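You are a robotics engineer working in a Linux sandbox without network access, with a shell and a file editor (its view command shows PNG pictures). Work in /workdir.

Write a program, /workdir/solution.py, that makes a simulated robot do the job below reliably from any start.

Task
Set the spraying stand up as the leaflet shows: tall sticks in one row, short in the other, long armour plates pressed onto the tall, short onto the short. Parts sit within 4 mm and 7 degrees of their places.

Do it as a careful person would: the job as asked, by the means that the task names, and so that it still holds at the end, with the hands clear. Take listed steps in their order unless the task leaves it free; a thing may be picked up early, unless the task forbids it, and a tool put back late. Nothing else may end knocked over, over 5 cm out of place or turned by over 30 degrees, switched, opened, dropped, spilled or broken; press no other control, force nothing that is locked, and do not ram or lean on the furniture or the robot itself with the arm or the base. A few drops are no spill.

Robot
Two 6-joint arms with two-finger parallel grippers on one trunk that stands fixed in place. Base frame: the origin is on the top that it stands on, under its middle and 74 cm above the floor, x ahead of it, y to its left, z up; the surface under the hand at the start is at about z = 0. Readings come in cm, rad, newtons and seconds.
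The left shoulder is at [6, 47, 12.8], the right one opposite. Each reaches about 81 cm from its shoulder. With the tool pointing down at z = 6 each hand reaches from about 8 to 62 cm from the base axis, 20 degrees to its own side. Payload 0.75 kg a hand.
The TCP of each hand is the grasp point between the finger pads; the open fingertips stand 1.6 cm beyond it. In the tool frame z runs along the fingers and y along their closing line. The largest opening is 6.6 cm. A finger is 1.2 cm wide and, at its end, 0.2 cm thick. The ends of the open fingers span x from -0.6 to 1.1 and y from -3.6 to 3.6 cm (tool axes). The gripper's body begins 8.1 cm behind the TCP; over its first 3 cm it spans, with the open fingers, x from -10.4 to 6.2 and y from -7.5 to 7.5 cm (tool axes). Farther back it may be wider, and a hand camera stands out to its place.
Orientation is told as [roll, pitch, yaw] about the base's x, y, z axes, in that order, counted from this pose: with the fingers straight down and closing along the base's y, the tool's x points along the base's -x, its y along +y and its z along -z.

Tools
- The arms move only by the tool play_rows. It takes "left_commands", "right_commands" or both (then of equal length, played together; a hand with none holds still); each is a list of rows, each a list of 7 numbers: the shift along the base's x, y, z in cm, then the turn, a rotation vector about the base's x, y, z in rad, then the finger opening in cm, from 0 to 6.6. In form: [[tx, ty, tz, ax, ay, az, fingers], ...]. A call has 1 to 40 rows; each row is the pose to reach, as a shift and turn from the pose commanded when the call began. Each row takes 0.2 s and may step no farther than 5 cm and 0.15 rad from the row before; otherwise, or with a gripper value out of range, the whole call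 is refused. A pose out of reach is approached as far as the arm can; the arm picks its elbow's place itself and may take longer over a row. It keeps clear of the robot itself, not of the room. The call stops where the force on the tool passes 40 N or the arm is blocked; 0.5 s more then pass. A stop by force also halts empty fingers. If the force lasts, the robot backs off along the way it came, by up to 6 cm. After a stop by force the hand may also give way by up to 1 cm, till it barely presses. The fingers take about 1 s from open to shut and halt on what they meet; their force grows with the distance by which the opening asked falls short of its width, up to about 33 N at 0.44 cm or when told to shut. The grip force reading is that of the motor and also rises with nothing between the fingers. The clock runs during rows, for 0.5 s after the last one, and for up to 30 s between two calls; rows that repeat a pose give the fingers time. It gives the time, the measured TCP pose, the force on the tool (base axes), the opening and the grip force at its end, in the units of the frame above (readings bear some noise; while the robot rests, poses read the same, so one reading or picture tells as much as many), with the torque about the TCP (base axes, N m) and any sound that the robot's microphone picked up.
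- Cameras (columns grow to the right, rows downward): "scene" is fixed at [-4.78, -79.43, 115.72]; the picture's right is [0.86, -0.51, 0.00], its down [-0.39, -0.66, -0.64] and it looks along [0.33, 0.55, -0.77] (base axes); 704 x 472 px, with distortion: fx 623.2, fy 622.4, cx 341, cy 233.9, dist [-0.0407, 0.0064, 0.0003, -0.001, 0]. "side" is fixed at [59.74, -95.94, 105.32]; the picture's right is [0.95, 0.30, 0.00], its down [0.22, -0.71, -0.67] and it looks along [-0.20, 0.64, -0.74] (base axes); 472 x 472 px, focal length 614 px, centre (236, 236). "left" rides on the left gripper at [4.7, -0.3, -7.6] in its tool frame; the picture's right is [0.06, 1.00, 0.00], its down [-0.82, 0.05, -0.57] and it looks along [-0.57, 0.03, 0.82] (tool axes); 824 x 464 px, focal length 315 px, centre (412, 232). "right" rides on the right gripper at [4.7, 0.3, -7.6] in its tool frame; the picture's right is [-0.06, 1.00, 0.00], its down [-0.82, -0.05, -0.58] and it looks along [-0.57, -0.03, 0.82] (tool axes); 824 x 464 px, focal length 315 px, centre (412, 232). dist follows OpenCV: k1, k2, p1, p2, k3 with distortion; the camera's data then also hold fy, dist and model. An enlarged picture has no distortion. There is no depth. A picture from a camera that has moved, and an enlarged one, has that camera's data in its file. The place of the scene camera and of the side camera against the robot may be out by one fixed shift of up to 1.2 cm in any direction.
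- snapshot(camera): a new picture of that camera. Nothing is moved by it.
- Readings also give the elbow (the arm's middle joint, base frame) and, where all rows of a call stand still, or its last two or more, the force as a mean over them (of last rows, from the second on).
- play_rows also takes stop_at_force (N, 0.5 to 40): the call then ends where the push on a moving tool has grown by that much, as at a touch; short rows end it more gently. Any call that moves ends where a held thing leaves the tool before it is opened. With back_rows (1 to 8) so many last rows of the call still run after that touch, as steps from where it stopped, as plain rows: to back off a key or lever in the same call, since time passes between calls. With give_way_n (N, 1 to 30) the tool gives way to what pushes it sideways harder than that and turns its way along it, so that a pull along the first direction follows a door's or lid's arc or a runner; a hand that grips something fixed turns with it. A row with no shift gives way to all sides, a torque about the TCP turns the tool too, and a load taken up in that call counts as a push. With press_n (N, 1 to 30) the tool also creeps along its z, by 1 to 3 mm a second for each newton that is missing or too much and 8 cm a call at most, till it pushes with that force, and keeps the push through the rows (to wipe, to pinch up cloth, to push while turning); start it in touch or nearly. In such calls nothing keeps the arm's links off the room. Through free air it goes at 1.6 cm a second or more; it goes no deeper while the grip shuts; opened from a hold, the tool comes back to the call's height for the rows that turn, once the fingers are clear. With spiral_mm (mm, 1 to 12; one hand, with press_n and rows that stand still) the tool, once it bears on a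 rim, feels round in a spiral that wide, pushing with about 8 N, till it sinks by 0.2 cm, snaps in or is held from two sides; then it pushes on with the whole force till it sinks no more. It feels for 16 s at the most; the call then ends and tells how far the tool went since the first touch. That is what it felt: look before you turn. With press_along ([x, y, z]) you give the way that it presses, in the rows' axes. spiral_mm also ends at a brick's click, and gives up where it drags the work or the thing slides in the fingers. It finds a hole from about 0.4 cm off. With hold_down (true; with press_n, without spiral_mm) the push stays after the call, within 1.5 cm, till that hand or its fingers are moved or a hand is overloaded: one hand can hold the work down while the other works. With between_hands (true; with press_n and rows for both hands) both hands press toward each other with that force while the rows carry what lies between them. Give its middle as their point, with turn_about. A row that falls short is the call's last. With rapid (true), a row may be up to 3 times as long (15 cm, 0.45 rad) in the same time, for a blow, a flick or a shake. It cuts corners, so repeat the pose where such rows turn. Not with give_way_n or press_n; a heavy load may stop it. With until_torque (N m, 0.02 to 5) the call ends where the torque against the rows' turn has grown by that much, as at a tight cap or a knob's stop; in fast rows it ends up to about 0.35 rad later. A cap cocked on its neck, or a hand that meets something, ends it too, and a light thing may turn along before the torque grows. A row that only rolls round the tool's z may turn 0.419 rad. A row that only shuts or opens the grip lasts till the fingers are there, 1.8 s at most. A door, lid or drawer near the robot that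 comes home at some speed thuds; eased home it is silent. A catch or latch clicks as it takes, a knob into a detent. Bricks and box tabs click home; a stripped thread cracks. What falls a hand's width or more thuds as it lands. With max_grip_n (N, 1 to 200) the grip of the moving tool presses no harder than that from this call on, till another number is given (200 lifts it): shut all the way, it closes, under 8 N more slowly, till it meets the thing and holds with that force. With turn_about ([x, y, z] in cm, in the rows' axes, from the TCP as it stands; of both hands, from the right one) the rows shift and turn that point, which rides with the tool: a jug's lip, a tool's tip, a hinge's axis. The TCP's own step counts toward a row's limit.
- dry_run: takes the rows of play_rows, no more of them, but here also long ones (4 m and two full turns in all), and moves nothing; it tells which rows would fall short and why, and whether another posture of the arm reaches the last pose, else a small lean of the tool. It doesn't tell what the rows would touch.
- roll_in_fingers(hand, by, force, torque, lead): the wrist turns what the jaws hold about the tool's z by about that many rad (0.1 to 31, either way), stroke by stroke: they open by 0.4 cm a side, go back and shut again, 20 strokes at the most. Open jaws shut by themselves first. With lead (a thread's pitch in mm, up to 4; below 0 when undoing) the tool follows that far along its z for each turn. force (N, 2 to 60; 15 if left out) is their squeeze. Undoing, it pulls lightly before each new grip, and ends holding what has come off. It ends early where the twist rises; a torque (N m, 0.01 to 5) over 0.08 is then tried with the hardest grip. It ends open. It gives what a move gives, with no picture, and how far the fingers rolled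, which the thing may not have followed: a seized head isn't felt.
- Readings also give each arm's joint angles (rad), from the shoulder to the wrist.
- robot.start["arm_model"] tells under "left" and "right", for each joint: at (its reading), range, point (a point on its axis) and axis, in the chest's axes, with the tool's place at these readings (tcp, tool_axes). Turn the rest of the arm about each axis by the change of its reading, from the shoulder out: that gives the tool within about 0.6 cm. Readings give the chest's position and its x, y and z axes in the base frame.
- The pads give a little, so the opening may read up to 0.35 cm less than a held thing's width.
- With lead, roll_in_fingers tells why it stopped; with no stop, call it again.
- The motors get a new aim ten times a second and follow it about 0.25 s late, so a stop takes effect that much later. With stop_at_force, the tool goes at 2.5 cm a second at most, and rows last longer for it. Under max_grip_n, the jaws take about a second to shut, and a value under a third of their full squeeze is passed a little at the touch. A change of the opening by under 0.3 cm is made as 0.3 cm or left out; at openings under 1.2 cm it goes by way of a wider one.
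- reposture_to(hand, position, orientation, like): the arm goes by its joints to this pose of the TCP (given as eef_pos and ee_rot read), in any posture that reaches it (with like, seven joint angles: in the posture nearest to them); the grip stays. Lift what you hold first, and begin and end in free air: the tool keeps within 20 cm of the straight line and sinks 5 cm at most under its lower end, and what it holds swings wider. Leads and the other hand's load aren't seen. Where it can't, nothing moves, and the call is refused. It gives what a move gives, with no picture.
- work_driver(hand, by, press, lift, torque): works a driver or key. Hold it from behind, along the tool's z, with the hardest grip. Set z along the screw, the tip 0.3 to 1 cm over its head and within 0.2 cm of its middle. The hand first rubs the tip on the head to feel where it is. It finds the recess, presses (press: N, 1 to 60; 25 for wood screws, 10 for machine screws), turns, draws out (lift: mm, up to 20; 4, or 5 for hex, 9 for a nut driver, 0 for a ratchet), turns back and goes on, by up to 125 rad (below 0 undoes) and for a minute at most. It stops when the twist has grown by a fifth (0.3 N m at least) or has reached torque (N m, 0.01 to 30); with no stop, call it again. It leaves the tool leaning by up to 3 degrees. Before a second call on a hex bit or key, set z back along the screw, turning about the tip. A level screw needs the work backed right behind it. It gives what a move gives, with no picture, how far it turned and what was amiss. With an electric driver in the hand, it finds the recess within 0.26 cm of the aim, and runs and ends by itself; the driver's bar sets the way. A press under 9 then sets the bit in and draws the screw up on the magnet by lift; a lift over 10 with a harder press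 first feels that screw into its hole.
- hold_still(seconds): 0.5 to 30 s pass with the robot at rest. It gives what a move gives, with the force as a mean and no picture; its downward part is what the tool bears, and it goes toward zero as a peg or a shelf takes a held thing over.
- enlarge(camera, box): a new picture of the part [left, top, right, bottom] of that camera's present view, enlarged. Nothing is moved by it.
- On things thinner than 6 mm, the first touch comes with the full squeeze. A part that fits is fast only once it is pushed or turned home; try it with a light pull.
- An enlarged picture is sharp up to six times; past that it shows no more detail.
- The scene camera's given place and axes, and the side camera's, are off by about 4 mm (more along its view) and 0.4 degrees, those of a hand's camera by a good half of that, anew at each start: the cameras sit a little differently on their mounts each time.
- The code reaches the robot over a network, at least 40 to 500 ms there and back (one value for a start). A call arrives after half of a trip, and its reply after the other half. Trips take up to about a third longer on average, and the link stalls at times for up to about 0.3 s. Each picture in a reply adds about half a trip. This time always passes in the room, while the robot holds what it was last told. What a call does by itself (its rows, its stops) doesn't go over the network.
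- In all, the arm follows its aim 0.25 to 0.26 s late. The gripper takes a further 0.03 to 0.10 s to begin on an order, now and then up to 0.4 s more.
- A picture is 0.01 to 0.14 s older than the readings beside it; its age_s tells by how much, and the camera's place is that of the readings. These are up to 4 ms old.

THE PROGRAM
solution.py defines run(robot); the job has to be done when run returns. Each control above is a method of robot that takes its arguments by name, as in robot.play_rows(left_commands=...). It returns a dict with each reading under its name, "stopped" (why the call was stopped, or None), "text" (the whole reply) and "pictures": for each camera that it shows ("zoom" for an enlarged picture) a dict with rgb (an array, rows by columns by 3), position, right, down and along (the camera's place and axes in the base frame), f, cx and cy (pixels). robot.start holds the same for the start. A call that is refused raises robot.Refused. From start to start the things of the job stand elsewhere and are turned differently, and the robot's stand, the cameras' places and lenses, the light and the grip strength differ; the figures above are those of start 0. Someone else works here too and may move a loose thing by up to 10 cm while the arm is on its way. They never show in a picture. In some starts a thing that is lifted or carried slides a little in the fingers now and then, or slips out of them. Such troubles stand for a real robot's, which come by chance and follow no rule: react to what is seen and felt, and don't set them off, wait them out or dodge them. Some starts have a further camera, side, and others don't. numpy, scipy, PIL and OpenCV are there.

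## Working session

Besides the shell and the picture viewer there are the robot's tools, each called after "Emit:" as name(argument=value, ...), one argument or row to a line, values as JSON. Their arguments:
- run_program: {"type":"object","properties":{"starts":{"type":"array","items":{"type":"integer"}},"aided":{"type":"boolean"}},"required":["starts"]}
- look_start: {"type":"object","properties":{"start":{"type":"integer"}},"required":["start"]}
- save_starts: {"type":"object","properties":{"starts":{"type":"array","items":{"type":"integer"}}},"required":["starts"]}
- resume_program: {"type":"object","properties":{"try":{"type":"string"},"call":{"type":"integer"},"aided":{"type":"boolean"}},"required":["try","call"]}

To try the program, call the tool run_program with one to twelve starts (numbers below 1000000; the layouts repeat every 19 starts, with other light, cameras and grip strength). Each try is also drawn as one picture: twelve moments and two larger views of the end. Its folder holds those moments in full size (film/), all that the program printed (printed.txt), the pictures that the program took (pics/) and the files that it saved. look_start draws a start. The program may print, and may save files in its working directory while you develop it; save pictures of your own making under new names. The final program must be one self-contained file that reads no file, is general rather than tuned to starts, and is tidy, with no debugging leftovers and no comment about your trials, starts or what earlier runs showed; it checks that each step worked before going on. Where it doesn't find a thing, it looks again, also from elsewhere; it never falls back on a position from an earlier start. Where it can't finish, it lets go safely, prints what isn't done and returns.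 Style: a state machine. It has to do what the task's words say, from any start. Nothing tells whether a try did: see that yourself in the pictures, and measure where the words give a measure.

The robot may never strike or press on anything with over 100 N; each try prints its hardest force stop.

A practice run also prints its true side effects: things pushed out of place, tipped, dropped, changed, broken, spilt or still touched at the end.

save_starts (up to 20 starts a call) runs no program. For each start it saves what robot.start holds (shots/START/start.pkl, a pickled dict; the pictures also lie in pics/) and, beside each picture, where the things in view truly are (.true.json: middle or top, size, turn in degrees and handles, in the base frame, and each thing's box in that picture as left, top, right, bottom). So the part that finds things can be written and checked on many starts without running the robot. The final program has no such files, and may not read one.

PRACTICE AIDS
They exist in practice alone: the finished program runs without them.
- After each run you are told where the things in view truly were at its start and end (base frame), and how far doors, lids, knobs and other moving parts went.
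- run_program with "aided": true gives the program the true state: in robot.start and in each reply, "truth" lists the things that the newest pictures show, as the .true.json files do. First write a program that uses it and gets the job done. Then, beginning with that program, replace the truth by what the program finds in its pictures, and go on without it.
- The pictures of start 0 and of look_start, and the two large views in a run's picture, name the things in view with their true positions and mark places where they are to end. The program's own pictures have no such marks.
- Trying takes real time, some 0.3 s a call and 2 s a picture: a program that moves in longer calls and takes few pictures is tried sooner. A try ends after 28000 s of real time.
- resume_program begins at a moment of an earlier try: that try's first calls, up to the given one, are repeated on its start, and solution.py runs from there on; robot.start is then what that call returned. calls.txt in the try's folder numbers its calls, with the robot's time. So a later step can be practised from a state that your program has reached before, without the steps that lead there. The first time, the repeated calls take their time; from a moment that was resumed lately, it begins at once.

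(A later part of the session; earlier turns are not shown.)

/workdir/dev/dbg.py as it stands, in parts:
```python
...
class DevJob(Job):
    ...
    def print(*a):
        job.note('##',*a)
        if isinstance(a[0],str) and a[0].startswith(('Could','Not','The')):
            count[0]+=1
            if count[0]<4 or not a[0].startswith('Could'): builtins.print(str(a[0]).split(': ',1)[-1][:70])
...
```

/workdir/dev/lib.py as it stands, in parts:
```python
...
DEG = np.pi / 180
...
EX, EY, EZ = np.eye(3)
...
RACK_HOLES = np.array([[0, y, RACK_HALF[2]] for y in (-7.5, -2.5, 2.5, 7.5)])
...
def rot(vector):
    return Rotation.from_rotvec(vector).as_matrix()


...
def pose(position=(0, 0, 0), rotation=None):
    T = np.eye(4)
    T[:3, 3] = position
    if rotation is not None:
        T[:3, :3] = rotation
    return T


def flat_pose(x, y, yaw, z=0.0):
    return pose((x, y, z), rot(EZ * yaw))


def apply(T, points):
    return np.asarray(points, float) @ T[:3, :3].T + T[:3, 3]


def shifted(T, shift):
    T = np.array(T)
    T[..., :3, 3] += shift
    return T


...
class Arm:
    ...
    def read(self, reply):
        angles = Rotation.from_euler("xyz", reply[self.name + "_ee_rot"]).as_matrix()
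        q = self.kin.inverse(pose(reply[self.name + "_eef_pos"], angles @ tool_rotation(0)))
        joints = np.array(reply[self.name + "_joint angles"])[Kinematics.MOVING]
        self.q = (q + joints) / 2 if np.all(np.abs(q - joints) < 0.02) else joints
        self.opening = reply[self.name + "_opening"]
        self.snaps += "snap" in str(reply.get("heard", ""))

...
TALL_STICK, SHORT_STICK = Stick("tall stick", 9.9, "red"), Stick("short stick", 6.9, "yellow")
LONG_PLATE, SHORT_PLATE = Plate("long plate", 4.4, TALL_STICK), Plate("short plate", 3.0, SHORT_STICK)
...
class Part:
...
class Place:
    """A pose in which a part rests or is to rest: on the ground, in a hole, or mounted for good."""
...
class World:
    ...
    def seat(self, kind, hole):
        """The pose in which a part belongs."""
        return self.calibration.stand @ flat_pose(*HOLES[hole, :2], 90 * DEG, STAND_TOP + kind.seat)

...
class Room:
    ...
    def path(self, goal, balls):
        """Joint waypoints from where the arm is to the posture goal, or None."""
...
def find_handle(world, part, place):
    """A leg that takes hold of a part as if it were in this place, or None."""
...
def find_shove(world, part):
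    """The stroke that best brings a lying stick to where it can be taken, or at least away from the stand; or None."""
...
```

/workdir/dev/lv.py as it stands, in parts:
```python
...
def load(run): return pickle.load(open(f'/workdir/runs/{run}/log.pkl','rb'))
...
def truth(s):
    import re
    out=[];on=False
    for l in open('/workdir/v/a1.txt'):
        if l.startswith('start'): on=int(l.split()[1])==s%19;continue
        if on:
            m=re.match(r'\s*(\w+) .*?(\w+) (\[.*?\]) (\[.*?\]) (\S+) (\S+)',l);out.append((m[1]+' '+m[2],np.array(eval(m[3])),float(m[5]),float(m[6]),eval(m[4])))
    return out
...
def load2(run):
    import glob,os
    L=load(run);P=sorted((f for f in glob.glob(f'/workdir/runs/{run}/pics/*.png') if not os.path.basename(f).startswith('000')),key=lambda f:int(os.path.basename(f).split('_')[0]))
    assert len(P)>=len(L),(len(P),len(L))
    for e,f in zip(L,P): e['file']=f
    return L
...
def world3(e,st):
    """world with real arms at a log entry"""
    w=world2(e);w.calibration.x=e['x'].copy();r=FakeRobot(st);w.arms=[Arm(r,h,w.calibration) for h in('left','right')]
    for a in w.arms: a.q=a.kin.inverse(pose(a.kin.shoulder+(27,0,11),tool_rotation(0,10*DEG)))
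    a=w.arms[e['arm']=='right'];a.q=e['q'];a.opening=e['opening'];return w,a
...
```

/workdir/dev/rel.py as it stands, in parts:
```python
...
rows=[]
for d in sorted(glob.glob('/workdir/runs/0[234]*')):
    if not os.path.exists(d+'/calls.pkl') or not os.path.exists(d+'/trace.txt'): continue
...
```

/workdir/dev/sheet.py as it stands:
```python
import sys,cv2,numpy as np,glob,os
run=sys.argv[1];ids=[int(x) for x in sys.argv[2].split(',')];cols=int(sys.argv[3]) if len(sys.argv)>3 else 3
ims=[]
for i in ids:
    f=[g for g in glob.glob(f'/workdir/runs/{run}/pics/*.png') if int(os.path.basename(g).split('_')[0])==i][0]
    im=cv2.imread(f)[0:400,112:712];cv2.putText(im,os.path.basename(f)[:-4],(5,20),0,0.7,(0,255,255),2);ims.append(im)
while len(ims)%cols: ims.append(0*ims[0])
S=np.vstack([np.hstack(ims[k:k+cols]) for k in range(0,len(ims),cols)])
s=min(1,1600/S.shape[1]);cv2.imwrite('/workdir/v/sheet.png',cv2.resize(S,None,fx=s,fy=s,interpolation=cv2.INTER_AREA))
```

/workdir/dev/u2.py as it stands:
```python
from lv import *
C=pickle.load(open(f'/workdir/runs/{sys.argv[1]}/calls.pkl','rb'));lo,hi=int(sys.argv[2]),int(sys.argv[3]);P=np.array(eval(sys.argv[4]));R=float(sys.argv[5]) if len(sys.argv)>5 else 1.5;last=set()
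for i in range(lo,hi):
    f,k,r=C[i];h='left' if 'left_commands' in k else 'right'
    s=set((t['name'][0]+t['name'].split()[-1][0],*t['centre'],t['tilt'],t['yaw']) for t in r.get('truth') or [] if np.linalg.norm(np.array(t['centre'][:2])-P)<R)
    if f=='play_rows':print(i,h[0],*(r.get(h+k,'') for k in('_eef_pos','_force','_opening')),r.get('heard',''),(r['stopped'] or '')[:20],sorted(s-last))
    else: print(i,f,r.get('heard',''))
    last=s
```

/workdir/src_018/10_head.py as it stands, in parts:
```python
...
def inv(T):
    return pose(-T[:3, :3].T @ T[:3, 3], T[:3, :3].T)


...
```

```bash
cd /workdir/dev && grep -n "##" ../runs/044_start173/trace.txt | cut -c1-200; grep -B3 -A12 "was stopped" ../runs/044_start173/trace.txt | cut -c1-200; python - <<'E'
s=open('rel.py').read().replace("'/workdir/runs/0[234]*'","'/workdir/runs/044*'")
exec(s)
E
```

```text
75:## Could not press a plate onto its stick: the right arm was stopped: stopped in row 3 (right hand): the force on the tool passed its limit at 40 N (the readings are from after the stop); the comma
80:## Could not press a plate onto its stick: the long plate does not go onto its pin
85:## Could not press a plate onto its stick: the long plate finds no stick under it
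163:## DROP
229:## The stand is set up.
GRIP>CARRY call 237-242 look 70 t 478.7 cpu 0.8 
CARRY>ALIGN call 242-244 look 71 t 483.6 cpu 0.2 
ALIGN>PRESS call 244-249 look 73 t None cpu 1.5 
## Could not press a plate onto its stick: the right arm was stopped: stopped in row 3 (right hand): the force on the tool passed its limit at 40 N (the readings are from after the stop); the commande
PRESS>RECOVER call 249-252 look 73 t 493.0 cpu 0.0 
RECOVER>CARRY call 252-258 look 73 t 500.9 cpu 0.0 
CARRY>ALIGN call 258-261 look 74 t 508.0 cpu 0.2 
ALIGN>PRESS call 261-267 look 76 t None cpu 3.5 
## Could not press a plate onto its stick: the long plate does not go onto its pin
PRESS>RECOVER call 267-271 look 77 t None cpu 1.6 
RECOVER>CARRY call 271-274 look 77 t 526.2 cpu 0.0 
CARRY>ALIGN call 274-277 look 78 t 533.5 cpu 0.4 
ALIGN>PRESS call 277-284 look 80 t None cpu 2.3 
## Could not press a plate onto its stick: the long plate finds no stick under it
PRESS>RECOVER call 284-288 look 81 t None cpu 2.3 
RECOVER>CARRY call 288-294 look 81 t 558.7 cpu 0.0 
112
side 0 1 16 spin>10 0 moved 0
side 1 2 22 spin>10 0 moved 0
side 2 4 27 spin>10 0 moved 1
side 4 6 19 spin>10 0 moved 0
side 6 99 28 spin>10 0 moved 0
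down -99 1 16 spin>10 0 moved 1
down 1 2 5 spin>10 0 moved 0
down 2 4 22 spin>10 0 moved 0
down 4 6 23 spin>10 0 moved 0
down 6 99 46 spin>10 0 moved 0
tilt 0 22 spin>10 0 moved 0
tilt 1 65 spin>10 0 moved 0
tilt 2 23 spin>10 0 moved 1
tilt 3 2 spin>10 0 moved 0
tilt 4 0 spin>10 0 moved 0
tilt 5 0 spin>10 0 moved 0
044_start169 484 [ 2.   5.   2.6 -0.1  5.2  6.  90. ]
----
044 112 [22 65 23  2  0] jolts 1 out 1
```

```bash
cd /workdir/dev && python u2.py 044_start169 478 488 39,-10 12 | cut -c1-260; cat > g1.py <<'E'
from lv import *
L=load('044_start168');e=L[75];w,a=world3(e,168)
S=inv(w.mat);print('mat',w.mat[:3,3],'stand',(S@w.calibration.stand)[:3,3],'leaflet',(S@w.leaflet)[:3,3],(S@w.leaflet)[:3,0])
p=[p for p in w.loose if p.kind is TALL_STICK][0];print((S@p.T)[:3,3],(S@p.T)[:3,2],[(k.name,i) for k,i in w.mounted])
def test(tag):
    t=time.time();l=find_handle(w,p,Place(p.T));s=find_shove(w,p)
    print(tag,l and (l.cost,l.arm.name,(p.T@l.grasp)[:3,2]),s and (s[0].name,(S@s[1])[:3,3],s[1][:3,2],(S@s[2])[:3,3]),round(time.time()-t,1))
test('as is');M=dict(w.mounted)
w.mounted={k:v for k,v in M.items() if k[1]==2};test('bare removed')
w.mounted={};test('all removed')
w.mounted=M;keep=w.leaflet;w.leaflet=shifted(keep,[20,0,0]);test('no leaflet');w.leaflet=shifted(keep,[1,0,0]);test('leaflet+1');w.leaflet=keep
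E
python g1.py; sed -n '/^def find_leaflet/,/^def /p' ../src/40_locate.py
```

```text
478 l [38.03, -7.11, 8.46] [0.3, -3.2, 1.5] 1.02   [('lp', 44.1, -18.1, 11.2, 0, -97.0), ('lp', 44.2, -12.7, 11.2, 0, -65.0), ('lp', 44.2, -7.3, 11.2, 0, 86.0), ('lp', 44.2, -1.9, 11.2, 0, 91.0), ('sp', 38.8, -18.1, 8.2, 0, -91.0), ('sp', 38.8, -1.9, 8.2, 0, -
479 l [38.12, -6.98, 7.65] [0.0, -0.8, 2.7] 1.02   [('ss', 38.8, -7.3, 6.7, 2, -106.0)]
480 snapshot 
481 l [38.12, -6.98, 6.83] [1.6, -6.0, 2.3] 1.02   [('ss', 38.8, -7.3, 5.9, 2, -106.0)]
482 snapshot 
483 l [38.14, -6.96, 6.02] [-0.1, 0.5, 1.4] 1.02   [('lp', 44.1, -1.9, 11.2, 0, 91.0), ('sp', 38.7, -18.0, 8.2, 0, -91.0), ('ss', 38.7, -18.0, 5.0, 0, -11.0), ('ss', 38.8, -7.3, 5.0, 2, -106.0), ('ts', 44.1, -1.9, 6.5, 0, -118.0)]
484 l [38.13, -6.88, 5.86] [-0.3, -2.1, 1.5] 2.75   [('lp', 44.1, -12.7, 11.2, 0, -65.0), ('lp', 44.1, -7.3, 11.2, 0, 87.0), ('lp', 44.1, -1.9, 11.2, 0, 84.0), ('lp', 44.2, -18.1, 11.2, 0, -96.0), ('sp', 38.7, -2.0, 8.2, 0, -90.0), ('sp', 38.8, -18.1, 8.2, 0, 
485 l [34.17, -6.61, 7.97] [2.4, -9.1, -2.6] 2.75   [('ss', 34.0, -7.5, 3.0, 127, 135.0)]
486 snapshot 
487 l [46.28, 25.89, 23.0] [7.2, -5.2, 1.2] 2.75   []
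mat [35.5 -5.5  0. ] stand [6.05 0.01 0.  ] leaflet [19.33  0.67  0.  ] [1.   0.02 0.  ]Traceback (most recent call last):
  File "/workdir/dev/g1.py", line 4, in <module>
    p=[p for p in w.loose if p.kind is TALL_STICK][0];print((S@p.T)[:3,3],(S@p.T)[:3,2],[(k.name,i) for k,i in w.mounted])
      ~~~~~~~~~~~~~~~~~~~~~~~~~~~~~~~~~~~~~~~~~~~~^^^
IndexError: list index out of range
```

```bash
cd /workdir/dev && python sheet.py 044_start168 $(python - <<'E'
from lv import *
import os
L=load2('044_start168');print(','.join(str(int(os.path.basename(L[i]['file']).split('_')[0])) for i in (61,74,77,78,79,80)))
E
) 3
```

```text
(no output)
```

View /workdir/v/sheet.png

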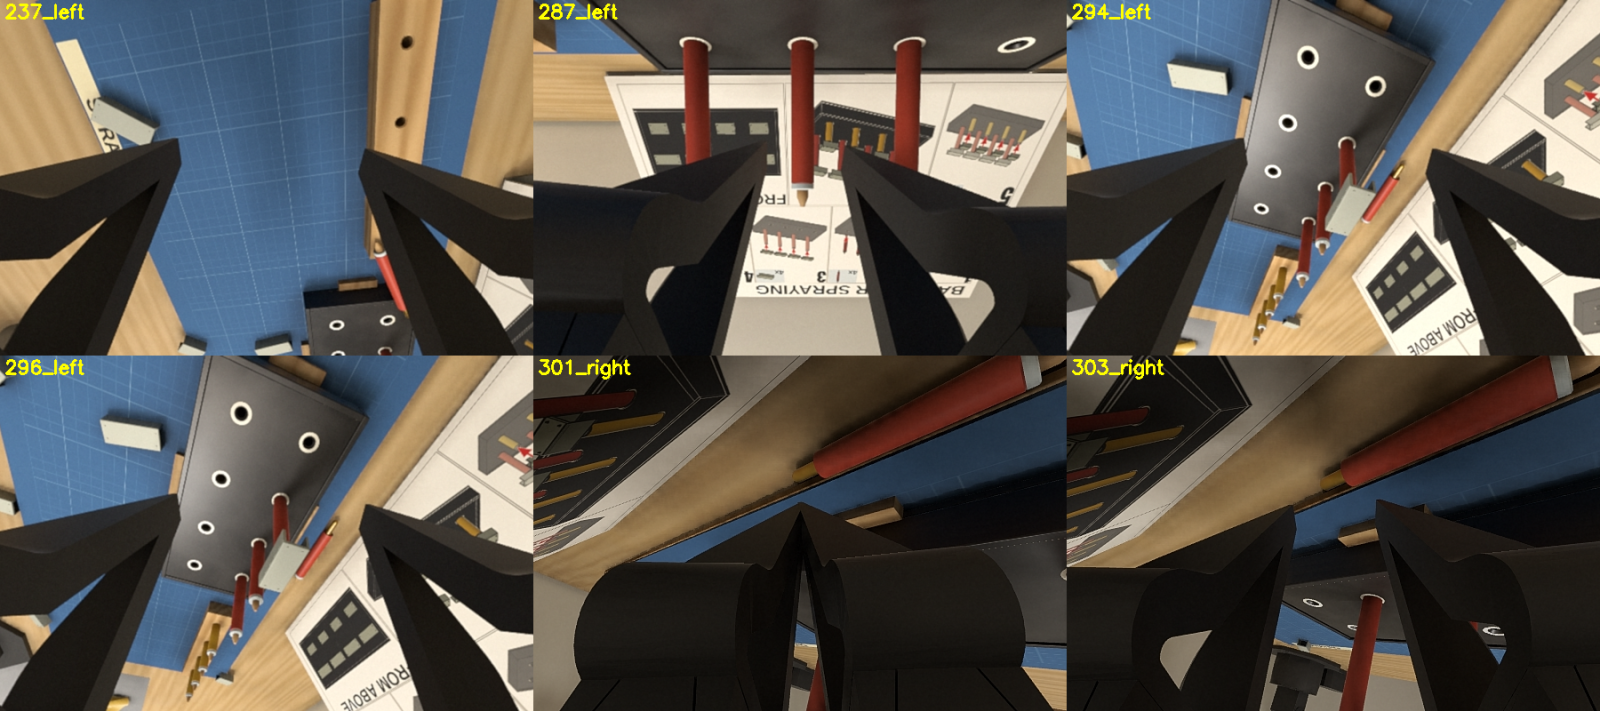

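```bash
cd /workdir/dev && python - <<'E'
from lv import *
L=load('044_start168')
for i in range(60,81): print(i,L[i]['state'],[(np.round(apply(inv(L[i]['mat']),T[:3,3]),2),T[:3,2]) for k,T in L[i]['loose'] if k=='tall stick'])
E
sed -i 's/e=L\[75\]/e=L[80]/' g1.py; python g1.py
```

```text
60 SEARCH [(array([ 8.76, 14.46,  3.31]), array([-0.36,  0.93, -0.  ])), (array([15.87, -3.73,  0.6 ]), array([ 0.01, -1.  ,  0.  ]))]
61 SEARCH [(array([ 8.76, 14.46,  3.31]), array([-0.36,  0.93, -0.  ])), (array([15.87, -3.72,  0.6 ]), array([ 0.01, -1.  ,  0.  ]))]
62 APPROACH [(array([ 8.76, 14.46,  3.31]), array([-0.36,  0.93, -0.  ])), (array([15.87, -3.72,  0.6 ]), array([ 0.01, -1.  ,  0.  ]))]
63 GRIP [(array([ 8.78, 14.4 ,  3.33]), array([-0.36,  0.93,  0.  ])), (array([15.87, -3.72,  0.6 ]), array([ 0.01, -1.  ,  0.  ]))]
64 CARRY [(array([15.87, -3.72,  0.6 ]), array([ 0.01, -1.  ,  0.  ]))]
65 ALIGN [(array([15.87, -3.72,  0.6 ]), array([ 0.01, -1.  ,  0.  ]))]
66 CHECK [(array([15.87, -3.72,  0.6 ]), array([ 0.01, -1.  ,  0.  ])), (array([-8. , 10. ,  1.4]), array([1., 0., 0.]))]
67 APPROACH [(array([15.87, -3.72,  0.6 ]), array([ 0.01, -1.  ,  0.  ])), (array([-8.04,  9.71,  1.4 ]), array([ 1.  ,  0.01, -0.  ]))]
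68 GRIP [(array([15.87, -3.72,  0.6 ]), array([ 0.01, -1.  ,  0.  ])), (array([-8.04,  9.71,  1.4 ]), array([ 1.  ,  0.01, -0.  ]))]
69 CARRY [(array([15.87, -3.72,  0.6 ]), array([ 0.01, -1.  ,  0.  ]))]
70 ALIGN [(array([15.87, -3.72,  0.6 ]), array([ 0.01, -1.  ,  0.  ]))]
71 ALIGN [(array([15.87, -3.72,  0.6 ]), array([ 0.01, -1.  ,  0.  ]))]
72 ALIGN [(array([15.87, -3.72,  0.6 ]), array([ 0.01, -1.  ,  0.  ]))]
73 INSERT [(array([15.87, -3.72,  0.6 ]), array([ 0.01, -1.  ,  0.  ]))]
74 CHECK [(array([15.87, -3.72,  0.6 ]), array([ 0.01, -1.  ,  0.  ]))]
75 RECOVER []
76 SEARCH []
77 SEARCH []
78 RECOVER []
79 SHOVE [(array([15.87, -4.02,  0.6 ]), array([-0.02,  1.  ,  0.01]))]
80 RECOVER []
mat [35.5 -5.5  0. ] stand [ 6.02 -0.01  0.  ] leaflet [19.33  0.67  0.  ] [1.   0.02 0.  ]Traceback (most recent call last):
  File "/workdir/dev/g1.py", line 4, in <module>
    p=[p for p in w.loose if p.kind is TALL_STICK][0];print((S@p.T)[:3,3],(S@p.T)[:3,2],[(k.name,i) for k,i in w.mounted])
      ~~~~~~~~~~~~~~~~~~~~~~~~~~~~~~~~~~~~~~~~~~~~^^^
IndexError: list index out of range
```

```bash
cd /workdir/dev && sed -i 's/e=L\[80\]/e=L[74]/' g1.py; python g1.py; grep -n "def find_leaflet" -A32 ../src/*.py | cut -d- -f3- | cut -c1-130
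```

```text
mat [35.5 -5.5  0. ] stand [6.04 0.02 0.  ] leaflet [19.33  0.67  0.  ] [1.   0.02 0.  ]
[15.87 -3.72  0.6 ] [ 0.01 -1.    0.  ] [('tall stick', 0), ('tall stick', 2), ('long plate', 2), ('tall stick', 1)]
as is None None 2.2
bare removed None ('right', array([14.4 , -3.75,  2.52]), array([-0.03,  0.14, -0.99]), array([16.05, -3.73,  2.52])) 1.8
all removed None ('right', array([14.4 , -3.75,  2.52]), array([-0.03,  0.14, -0.99]), array([16.05, -3.73,  2.52])) 1.6
no leaflet None ('right', array([14.87, -4.04,  2.42]), array([-0.22,  0.48, -0.85]), array([16.52, -4.02,  2.42])) 1.9
leaflet+1 None ('right', array([16.08,  1.26,  1.92]), array([-0.08,  0.57, -0.82]), array([16.18, -6.29,  1.92])) 2.1
../src/50_things.py:433:def find_leaflet(views, mat):
    """The pose of the middle of the leaflet's foot, or None."""
    scale = 3
    low, high = mat[:2, 3] + [MAT_HALF[0] - 3, -55], mat[:2, 3] + [MAT_HALF[0] + 25, 55]
    paper, wood, blue, free = (sum(top_view(view, name, 0.3, low, high, scale) for view in views)
                               for name in ("grey", "wood", "mat", "free"))

    def shape(x, y):
        beyond = np.maximum(-x, np.abs(y) - LEAFLET_WIDTH / 2)
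        return np.clip(-beyond * scale, -1, 1) * (np.abs(beyond) < 2) * (x < 6)

    contrast = (paper - 3 * wood - 3 * blue).clip(-free, free) / (free + 0.3)
    return match_shape(contrast, low, scale, (12, 28), np.arange(-15, 15.1, 0.5) * DEG, shape)
```

```bash
cd /workdir/dev && cat > g2.py <<'E'
from lv import *
import glob,os
for d in sorted(glob.glob('/workdir/runs/0[1-4]*')):
    run=os.path.basename(d)
    if run[:3] in('036','037','039','040'): continue
    try: C=pickle.load(open(d+'/calls.pkl','rb'))
    except Exception: continue
    st=int(run.split('start')[1]);T=truth(st);m=np.mean([t[1][:2] for t in T if 'stick' in t[0]],0)-[8.65,0]
    seen={}
    for i,(f,k,r) in enumerate(C):
        for t in r.get('truth') or []:
            if 'stick' in t['name'] and t['tilt']>80 and t['centre'][2]<1.6:
                p=np.array(t['centre'][:2])-m
                if p[0]>11:
                    key=(t['name'][0],*np.round(p/1.5));seen.setdefault(key,[i,0,p,t['centre'][2],t['yaw']])[1]+=1
    s=[(v[0],v[2].round(1).tolist(),v[3],v[4]) for v in seen.values() if v[1]>5]
    if s: print(run,m.round(1),s[:3])
E
python g2.py; python - <<'E'
from lv import *
import glob
for d in sorted(glob.glob('/workdir/runs/044*')+glob.glob('/workdir/runs/043*')):
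    e=load(d.split('/')[-1])[-1];S=inv(e['mat']);print(d[-3:],e['mat'][:2,3].round(0),(S@e['leaflet'])[:2,3],round(np.degrees(np.arctan2(*(S@e['leaflet'])[[1,0],0])),1))
E
```

```text
160 [36. -4.] [18.67 -5.33] 0.0
161 [32.  0.] [19.36 -2.83] 0.5
162 [36. -0.] [18.33 -5.33] 1.5
163 [36.  1.] [19.38  5.83] -1.0
164 [30. -0.] [17.67 -1.33] 0.0
165 [30.  1.] [18.67  6.67] -2.0
166 [36.  0.] [18.33 -1.  ] 1.0
167 [35. -4.] [18.67 -1.67] 0.0
168 [36. -6.] [19.33  0.67] 1.0
169 [ 36. -10.] [17.67  5.67] -2.0
170 [36.  0.] [18.63 -4.83] -2.5
171 [ 35. -10.] [18.    1.67] -1.0
172 [36. -4.] [19.33  4.33] -1.5
173 [36. -4.] [18.41 -8.84] -2.0
174 [36. -0.] [17.29  5.48] 0.5
175 [36. -4.] [18.33  0.33] 2.0
176 [30.  0.] [19.67 -0.33] 0.0
177 [30.  1.] [19.67 -3.33] 0.5
178 [36.  0.] [18.67 -0.5 ] -1.0
179 [36. -4.] [18.67 -5.  ] 0.0Traceback (most recent call last):
  File "/workdir/dev/g2.py", line 10, in <module>
    for i,(f,k,r) in enumerate(C):
          ^^^^^^^
ValueError: too many values to unpack (expected 3)
```

```bash
cd /workdir/dev && sed -i 's/for i,(f,k,r) in enumerate(C):/for i,c in enumerate(C):\n        r=c[-1] if isinstance(c[-1],dict) else {}/' g2.py && python g2.py; for r in 036 037 039 040; do for d in ../runs/${r}_*; do echo "$d: $(tr '\n' '|' < $d/printed.txt | cut -c1-250)"; done; done
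```

```text
014_start0 [ 35.4 -10. ] [(148, [17.6, 25.1], 0.6, 3.0)]
019_start41 [35.4  0. ] [(283, [15.9, -6.0], 0.6, 1.0)]
019_start42 [35.4 -5. ] [(280, [15.9, 8.4], 0.6, 1.0)]
019_start50 [30.4  0. ] [(107, [17.0, -2.6], 0.6, -180.0), (108, [14.9, 6.0], 1.4, 35.0)]
029_start64 [35.4  0. ] [(175, [17.6, 5.5], 0.6, 5.0)]
029_start66 [30.4  0. ] [(145, [17.0, -2.0], 0.6, 175.0), (145, [18.8, -0.6], 0.6, 3.0), (145, [17.2, 6.2], 0.6, -20.0)]
029_start70 [30.4  0. ] [(85, [16.8, -8.6], 0.6, 178.0)]
029_start72 [35.4 -5. ] [(101, [17.0, -5.1], 0.6, 14.0), (226, [17.0, 1.6], 0.6, 3.0)]
029_start73 [35.4 -5. ] [(164, [16.2, 1.1], 0.6, -4.0)]
029_start74 [ 35.4 -10. ] [(108, [17.0, 5.1], 0.6, 177.0)]
031_start99 [35.4 -5. ] [(221, [16.0, 7.6], 0.6, 3.0)]
032_start89 [30.4  0. ] [(192, [17.2, -6.2], 0.6, 171.0)]
033_start76 [ 35.4 -10. ] [(181, [17.4, 18.2], 0.6, -2.0)]
033_start79 [35.4  0. ] [(215, [16.4, 9.6], 0.6, 1.0), (217, [16.8, -5.9], 0.6, -179.0)]
033_start80 [35.4 -5. ] [(261, [16.5, 9.4], 0.6, 2.0)]
033_start84 [35.4 -5. ] [(208, [13.4, -14.3], 1.4, 77.0)]
033_start96 [35.4 -5. ] [(193, [16.2, -1.9], 0.6, -178.0), (193, [17.9, 1.7], 0.6, -11.0)]
034_start100 [30.4  0. ] [(147, [17.0, 4.8], 0.6, 161.0), (147, [18.8, 1.5], 0.6, 177.0)]
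041_start143 [35.4  0. ] [(597, [29.6, 32.6], 0.7, -175.0), (597, [33.6, -239.9], -73.3, 11.0)]
043_start164 [30.4  0. ] [(179, [16.8, -0.1], 0.6, -175.0), (278, [16.8, -1.2], 0.6, 175.0), (287, [16.6, -2.4], 0.6, 170.0)]
043_start167 [35.4 -5. ] [(270, [17.2, -5.9], 0.6, -164.0)]
044_start168 [35.4 -5. ] [(168, [15.8, -3.7], 0.6, 0.0)]
044_start177 [30.4  0. ] [(157, [17.6, -3.8], 0.6, -24.0)]
../runs/036_start0: Could not close the fingers on the part: the fingers closed to 0.0 cm on a tall stick|Could not decide which part goes where next: no tall stick is in sight and in reach|Could not decide which part goes where next: no tall stick is in sight and in re
../runs/036_start1: Could not put a stick into its hole: the tall stick misses its hole|Could not close the fingers on the part: the fingers closed to 0.0 cm on a tall stick|Could not close the fingers on the part: the fingers closed to 0.0 cm on a tall stick|Could not 
../runs/036_start2: Could not close the fingers on the part: the fingers closed to 0.0 cm on a tall stick|Could not close the fingers on the part: the fingers closed to 0.0 cm on a tall stick|Could not close the fingers on the part: the fingers closed to 0.0 cm on a tal
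../runs/036_start3: Could not hover over the part and measure it: the tall stick does not show where it was|Could not decide which part goes where next: no tall stick is in sight and in reach|Could not decide which part goes where next: no tall stick is in sight and in 
../runs/036_start5: Could not close the fingers on the part: the fingers closed to 0.0 cm on a tall stick|Could not close the fingers on the part: the fingers closed to 0.0 cm on a tall stick|Could not close the fingers on the part: the fingers closed to 0.0 cm on a tal
../runs/036_start6: Not done: long plate 1, long plate 2, long plate 3, long plate 4, short stick 1, short stick 2, short stick 3, short stick 4, short plate 1, short pla|real 657 cpu 75 troubles 0|
../runs/036_start7: Not done: long plate 1, long plate 2, long plate 3, long plate 4, short stick 1, short stick 2, short stick 3, short stick 4, short plate 1, short pla|real 689 cpu 74 troubles 0|
../runs/036_start9: no gutter|Not done: tall stick 1, tall stick 2, tall stick 3, tall stick 4, long plate 1, long plate 2, long plate 3, long plate 4, short stick 1, short stick 2|real 474 cpu 70 troubles 0|
../runs/037_start0: long plate 1, long plate 2, long plate 3, long plate 4, short stick 1,|real 890 cpu 99 troubles 0|
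../runs/037_start1: the tall stick misses its hole|long plate 1, long plate 2, long plate 3, long plate 4, short stick 1,|real 863 cpu 117 troubles 1|
../runs/037_start2: the tall stick does not show where it was|the tall stick does not show where it was|long plate 1, long plate 2, long plate 3, long plate 4, short stick 1,|real 687 cpu 101 troubles 2|
../runs/037_start3: no tall stick is in sight and in reach|no tall stick is in sight and in reach|no tall stick is in sight and in reach|tall stick 1, long plate 1, long plate 2, long plate 3, long plate 4, |real 916 cpu 120 troubles 24|
../runs/037_start5: long plate 1, long plate 2, long plate 3, long plate 4, short stick 1,|real 653 cpu 90 troubles 0|
../runs/037_start7: long plate 1, long plate 2, long plate 3, long plate 4, short stick 1,|real 740 cpu 87 troubles 0|
../runs/039_start126: [34.06, 2.87, 9.56] [-1.5, 1.4, 11.2] 1.68 None|stick [33.4, 6.4, 5.7] 33 -65.0|stick [33.8, 2.6, 4.9] 1 136.0|stick [33.8, -8.2, 5.0] 0 133.0|stick [33.8, -2.8, 5.0] 0 -61.0|plate [34.1, 3.1, 9.0] 7 90.0|
../runs/040_start126: [34.04, 2.94, 9.48] [0.3, -1.0, 22.1] 1.68 None|stick [33.3, 6.1, 5.5] 40 -59.0|stick [33.8, 2.6, 4.9] 1 136.0|stick [33.8, -8.2, 5.0] 0 133.0|stick [33.8, -2.8, 5.0] 0 -61.0|plate [34.1, 3.2, 9.0] 8 91.0|
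```

```bash
cd /workdir/dev && cat > g3.py <<'E'
from lv import *
import multiprocessing as mp
L=load('044_start168');E=L[74]
def scene(mx,my,lx,x,y,yaw,holes,plated):
    w,a=world3(E,168);w.calibration.x[3:]=0;w.calibration.x[:3]=(mx+6,my,0);w.mat=flat_pose(mx,my,0)
    w.racks={k:pose((mx+8.65,my+s*26.5,1.75)) for k,s in((TALL_STICK,1),(SHORT_STICK,-1))}
    w.leaflet=flat_pose(mx+lx,my,0)
    w.mounted={(TALL_STICK,h):Part(TALL_STICK,w.seat(TALL_STICK,h)) for h in holes}
    w.mounted.update({(LONG_PLATE,h):Part(LONG_PLATE,w.seat(LONG_PLATE,h)) for h in plated})
    p=Part(TALL_STICK,pose((mx+x,my+y,0.6),rot(EZ*yaw*DEG)@rot(EX*90*DEG)))
    w.loose=[p]+[Part(SHORT_STICK,pose(h+SHORT_STICK.seat*EZ)) for h in apply(w.racks[SHORT_STICK],RACK_HOLES)]
    return w,p
def cell(a):
    w,p=scene(*a);l=find_handle(w,p,Place(p.T));return l.cost if l else np.inf
def maps():
  with mp.Pool(2) as P:
    for mx,my in((35.4,-5),(35.4,0),(30.4,0)):
      for lx in(18.0,19.3):
        out=[]
        for holes,plated in(((0,1,2),(2,)),((),())):
            X=(15.85,16.3,16.8,17.3,17.8);Y=(-20,-16,-12,-8,-4,0,4,8,12,16,20)
            out.append(np.array(P.map(cell,[(mx,my,lx,x,y,0,holes,plated) for x in X for y in Y])).reshape(len(X),-1))
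        print(mx,my,lx)
        for x,a,b in zip(X,*out): print(f'{x:6}',' | '.join(''.join(f'{c:3.0f}' if c<99 else '  .' for c in r) for r in(a,b)))
if __name__=='__main__': maps()
E
OMP_NUM_THREADS=1 python g3.py; python -c "
from lv import *
e=load('044_start168')[74];print({k:apply(inv(e['mat']),v[:3,3]) for k,v in e['racks'].items()})"
```

```text
35.4 -5 18.0
 15.85   .  .  .  .  .  .  .  .  .  .  . |   .  .  .  .  .  .  .  .  .  .  .
  16.3   .  .  .  .  .  .  .  .  .  .  . |   .  .  .  .  .  .  .  .  .  .  .
  16.8   1  5  5  7  .  .  .  5  5  4  1 |   1  5  5  5  5  5  8  5  5  4  1
  17.3   1 22 22 24  .  .  . 22 21 21  1 |   1 22 22 22 22 22 24 22 21 21  1
  17.8   0  .  .  .  .  .  .  .  .  .  1 |   0  .  .  .  .  .  .  .  .  .  1
35.4 -5 19.3
 15.85   .  .  .  .  .  .  .  .  .  .  . |   .  .  .  .  .  .  .  .  .  .  .
  16.3   .  .  .  .  .  .  .  .  .  .  . |   .  .  .  .  .  .  .  .  .  .  .
  16.8   1  1  1  2 20  . 24  3  3  2  2 |   1  1  1  2  2  3  3  3  3  2  2
  17.3   0  2  1  2  8 10 22  2  1  1  1 |   0  2  1  1  1  2  2  2  1  1  1
  17.8   0  3  3  3  8 18  .  5  2  2  2 |   0  3  3  3  3  4  3  5  2  2  2
35.4 0 18.0
 15.85   .  .  .  .  .  .  .  .  .  .  . |   .  .  .  .  .  .  .  .  .  .  .
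  16.3   .  .  .  .  .  .  .  .  .  .  . |   .  .  .  .  .  .  .  .  .  .  .
  16.8   1  5  5  8  .  .  .  4  4  4  2 |   1  5  5  5  6  8  5  5  4  4  2
  17.3   1 22 22 24  .  .  . 21 21 21  1 |   1 22 22 22 22 24 22 22 21 21  1
  17.8   0  .  .  .  .  .  .  .  .  .  1 |   0  .  .  .  .  .  .  .  .  .  1
35.4 0 19.3
 15.85   .  .  .  .  .  .  .  .  .  .  . |   .  .  .  .  .  .  .  .  .  .  .
  16.3   .  .  .  .  .  .  .  .  .  .  . |   .  .  .  .  .  .  .  .  .  .  .
  16.8   1  1  2  2 20 23  3  2  2  1  1 |   1  1  2  2  3  3  3  3  2  1  1
  17.3   0  2  1  2 21  . 10  1  1  1  1 |   0  2  1  1  2  2  2  2  1  1  1
  17.8   0  3  3  3  .  .  4  2  2  2  2 |   0  3  3  3  3  3  3  3  2  2  2
30.4 0 18.0
 15.85   .  .  .  .  .  .  .  .  .  .  . |   .  .  .  .  .  .  .  .  .  .  .
  16.3   .  .  .  .  .  .  .  .  .  .  . |   .  .  .  .  .  .  .  .  .  .  .
  16.8   1  5  5  8 28  .  .  4  4  4  2 |   1  5  5  5  5  6  5  4  4  4  2
  17.3   1 22 22 24  .  .  . 21 21 21  1 |   1 22 22 22 22 23 22 21 21 21  1
  17.8   0  .  .  .  .  .  .  .  .  .  1 |   0  .  .  .  .  .  .  .  .  .  1
30.4 0 19.3
 15.85   .  .  .  .  .  .  .  .  .  .  . |   .  .  .  .  .  .  .  .  .  .  .
  16.3   .  .  .  .  .  .  .  .  .  .  . |   .  .  .  .  .  .  .  .  .  .  .
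  16.8   1  1  1  2 16 23  2  1  1  1  1 |   1  1  1  1  2  3  2  2  1  1  1
  17.3   0  2  1  2  7  9  3  1  1  1  1 |   0  2  1  1  1  2  2  1  1  1  1
  17.8   0  3  3  3  8 18  4  2  2  2  2 |   0  3  3  3  3  3  3  2  2  2  2
{'tall stick': array([ 8.6 , 26.59,  1.75]), 'short stick': array([  8.6 , -26.53,   1.75])}
```

```bash
cd /workdir && ls && ls dev && wc -l src/*.py && diff -rq src src_044; cat dev/build.sh
```

```text
__pycache__
dev
pics
runs
shots
solution.py
src
src_016
src_018
src_019
src_028
src_029
src_030
src_031
src_034
src_038
src_041
src_042
src_043
src_044
start0
v
a1.py
a10.py
a11.py
a12.py
a13.py
a14.py
a15.py
a16.py
a17.py
a18.py
a19.py
a2.py
a20.py
a21.py
a22.py
a3.py
a4.py
a5.py
a6.py
a7.py
a8.py
a9.py
b1.py
b2.py
b3.py
b4.py
b5.py
b6.py
b7.py
base.py
build.sh
c1.py
c10.py
c11.py
c12.py
c13.py
c163.py
c163b.py
c2.py
c3.py
c4.py
c5.py
c6.py
c7.py
c8.py
c9.py
d1.py
d2.py
d3.py
d4.py
d5.py
d6.py
d7.py
dbg.py
e1.py
e2.py
e3.py
e4.py
e5.py
e6.py
e7.py
e8.py
ed.py
ed1.py
ed2.py
f1.py
f2.py
f3.py
f4.py
f5.py
f6.py
f7.py
fault.py
fault2.py
fault3.py
fault4.py
g1.py
g10.py
g11.py
g12.py
g13.py
g14.py
g15.py
g2.py
g3.py
g4.py
g5.py
g6.py
g7.py
g8.py
g9.py
h1.py
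h2.py
i1.py
j1.py
j2.py
k1.py
k10.py
k11.py
k2.py
k3.py
k4.py
k5.py
k6.py
k7.py
k8.py
k9.py
lib.py
lib_old.py
lv.py
m1.py
m2.py
mkj.py
n1.py
n2.py
n3.py
n4.py
n5.py
n6.py
n6b.py
n7.py
n8.py
p30.py
p31.py
p32.py
p33.py
p34.py
p35.py
p36.py
p37.py
p38.py
p39.py
p40.py
p41.py
q1.py
q2.py
q3.py
q4.py
q5.py
q6.py
r1.py
r2.py
r3.py
r4.py
r5.py
r6.py
r7.py
rel.py
rel2.py
rp.py
s1.py
s2.py
s3.py
s4.py
s5.py
s6.py
s7.py
s8.py
sh1.py
sh2.py
sheet.py
stop.py
t1.py
t2.py
t3.py
t4.py
t5.py
t6.py
t7.py
tap.py
u1.py
u2.py
u3.py
u4.py
u5.py
u6.py
u7.py
unused.py
ut.py
w1.py
w2.py
w3.py
w4.py
w5.py
w6.py
w7.py
w8.py
wu.py
wu2.py
wu3.py
x0.py
x1.py
x1r.py
x2r.py
x3r.py
x_self.py
xj1.py
xj2.py
xj3.py
xj4.py
xj5.py
xj6.py
xj7.py
xj8.py
zz.py
   140 src/10_head.py
   116 src/20_kin.py
   222 src/25_arm.py
   229 src/30_view.py
   198 src/40_locate.py
   447 src/50_things.py
   379 src/60_world.py
   383 src/70_plan.py
    99 src/80_hold.py
   537 src/90_job.py
  2750 total
#!/bin/bash
cd /workdir; cat src/*.py > dev/lib.py; cat src/*.py "$@" > solution.py; python3 -m py_compile solution.py
```

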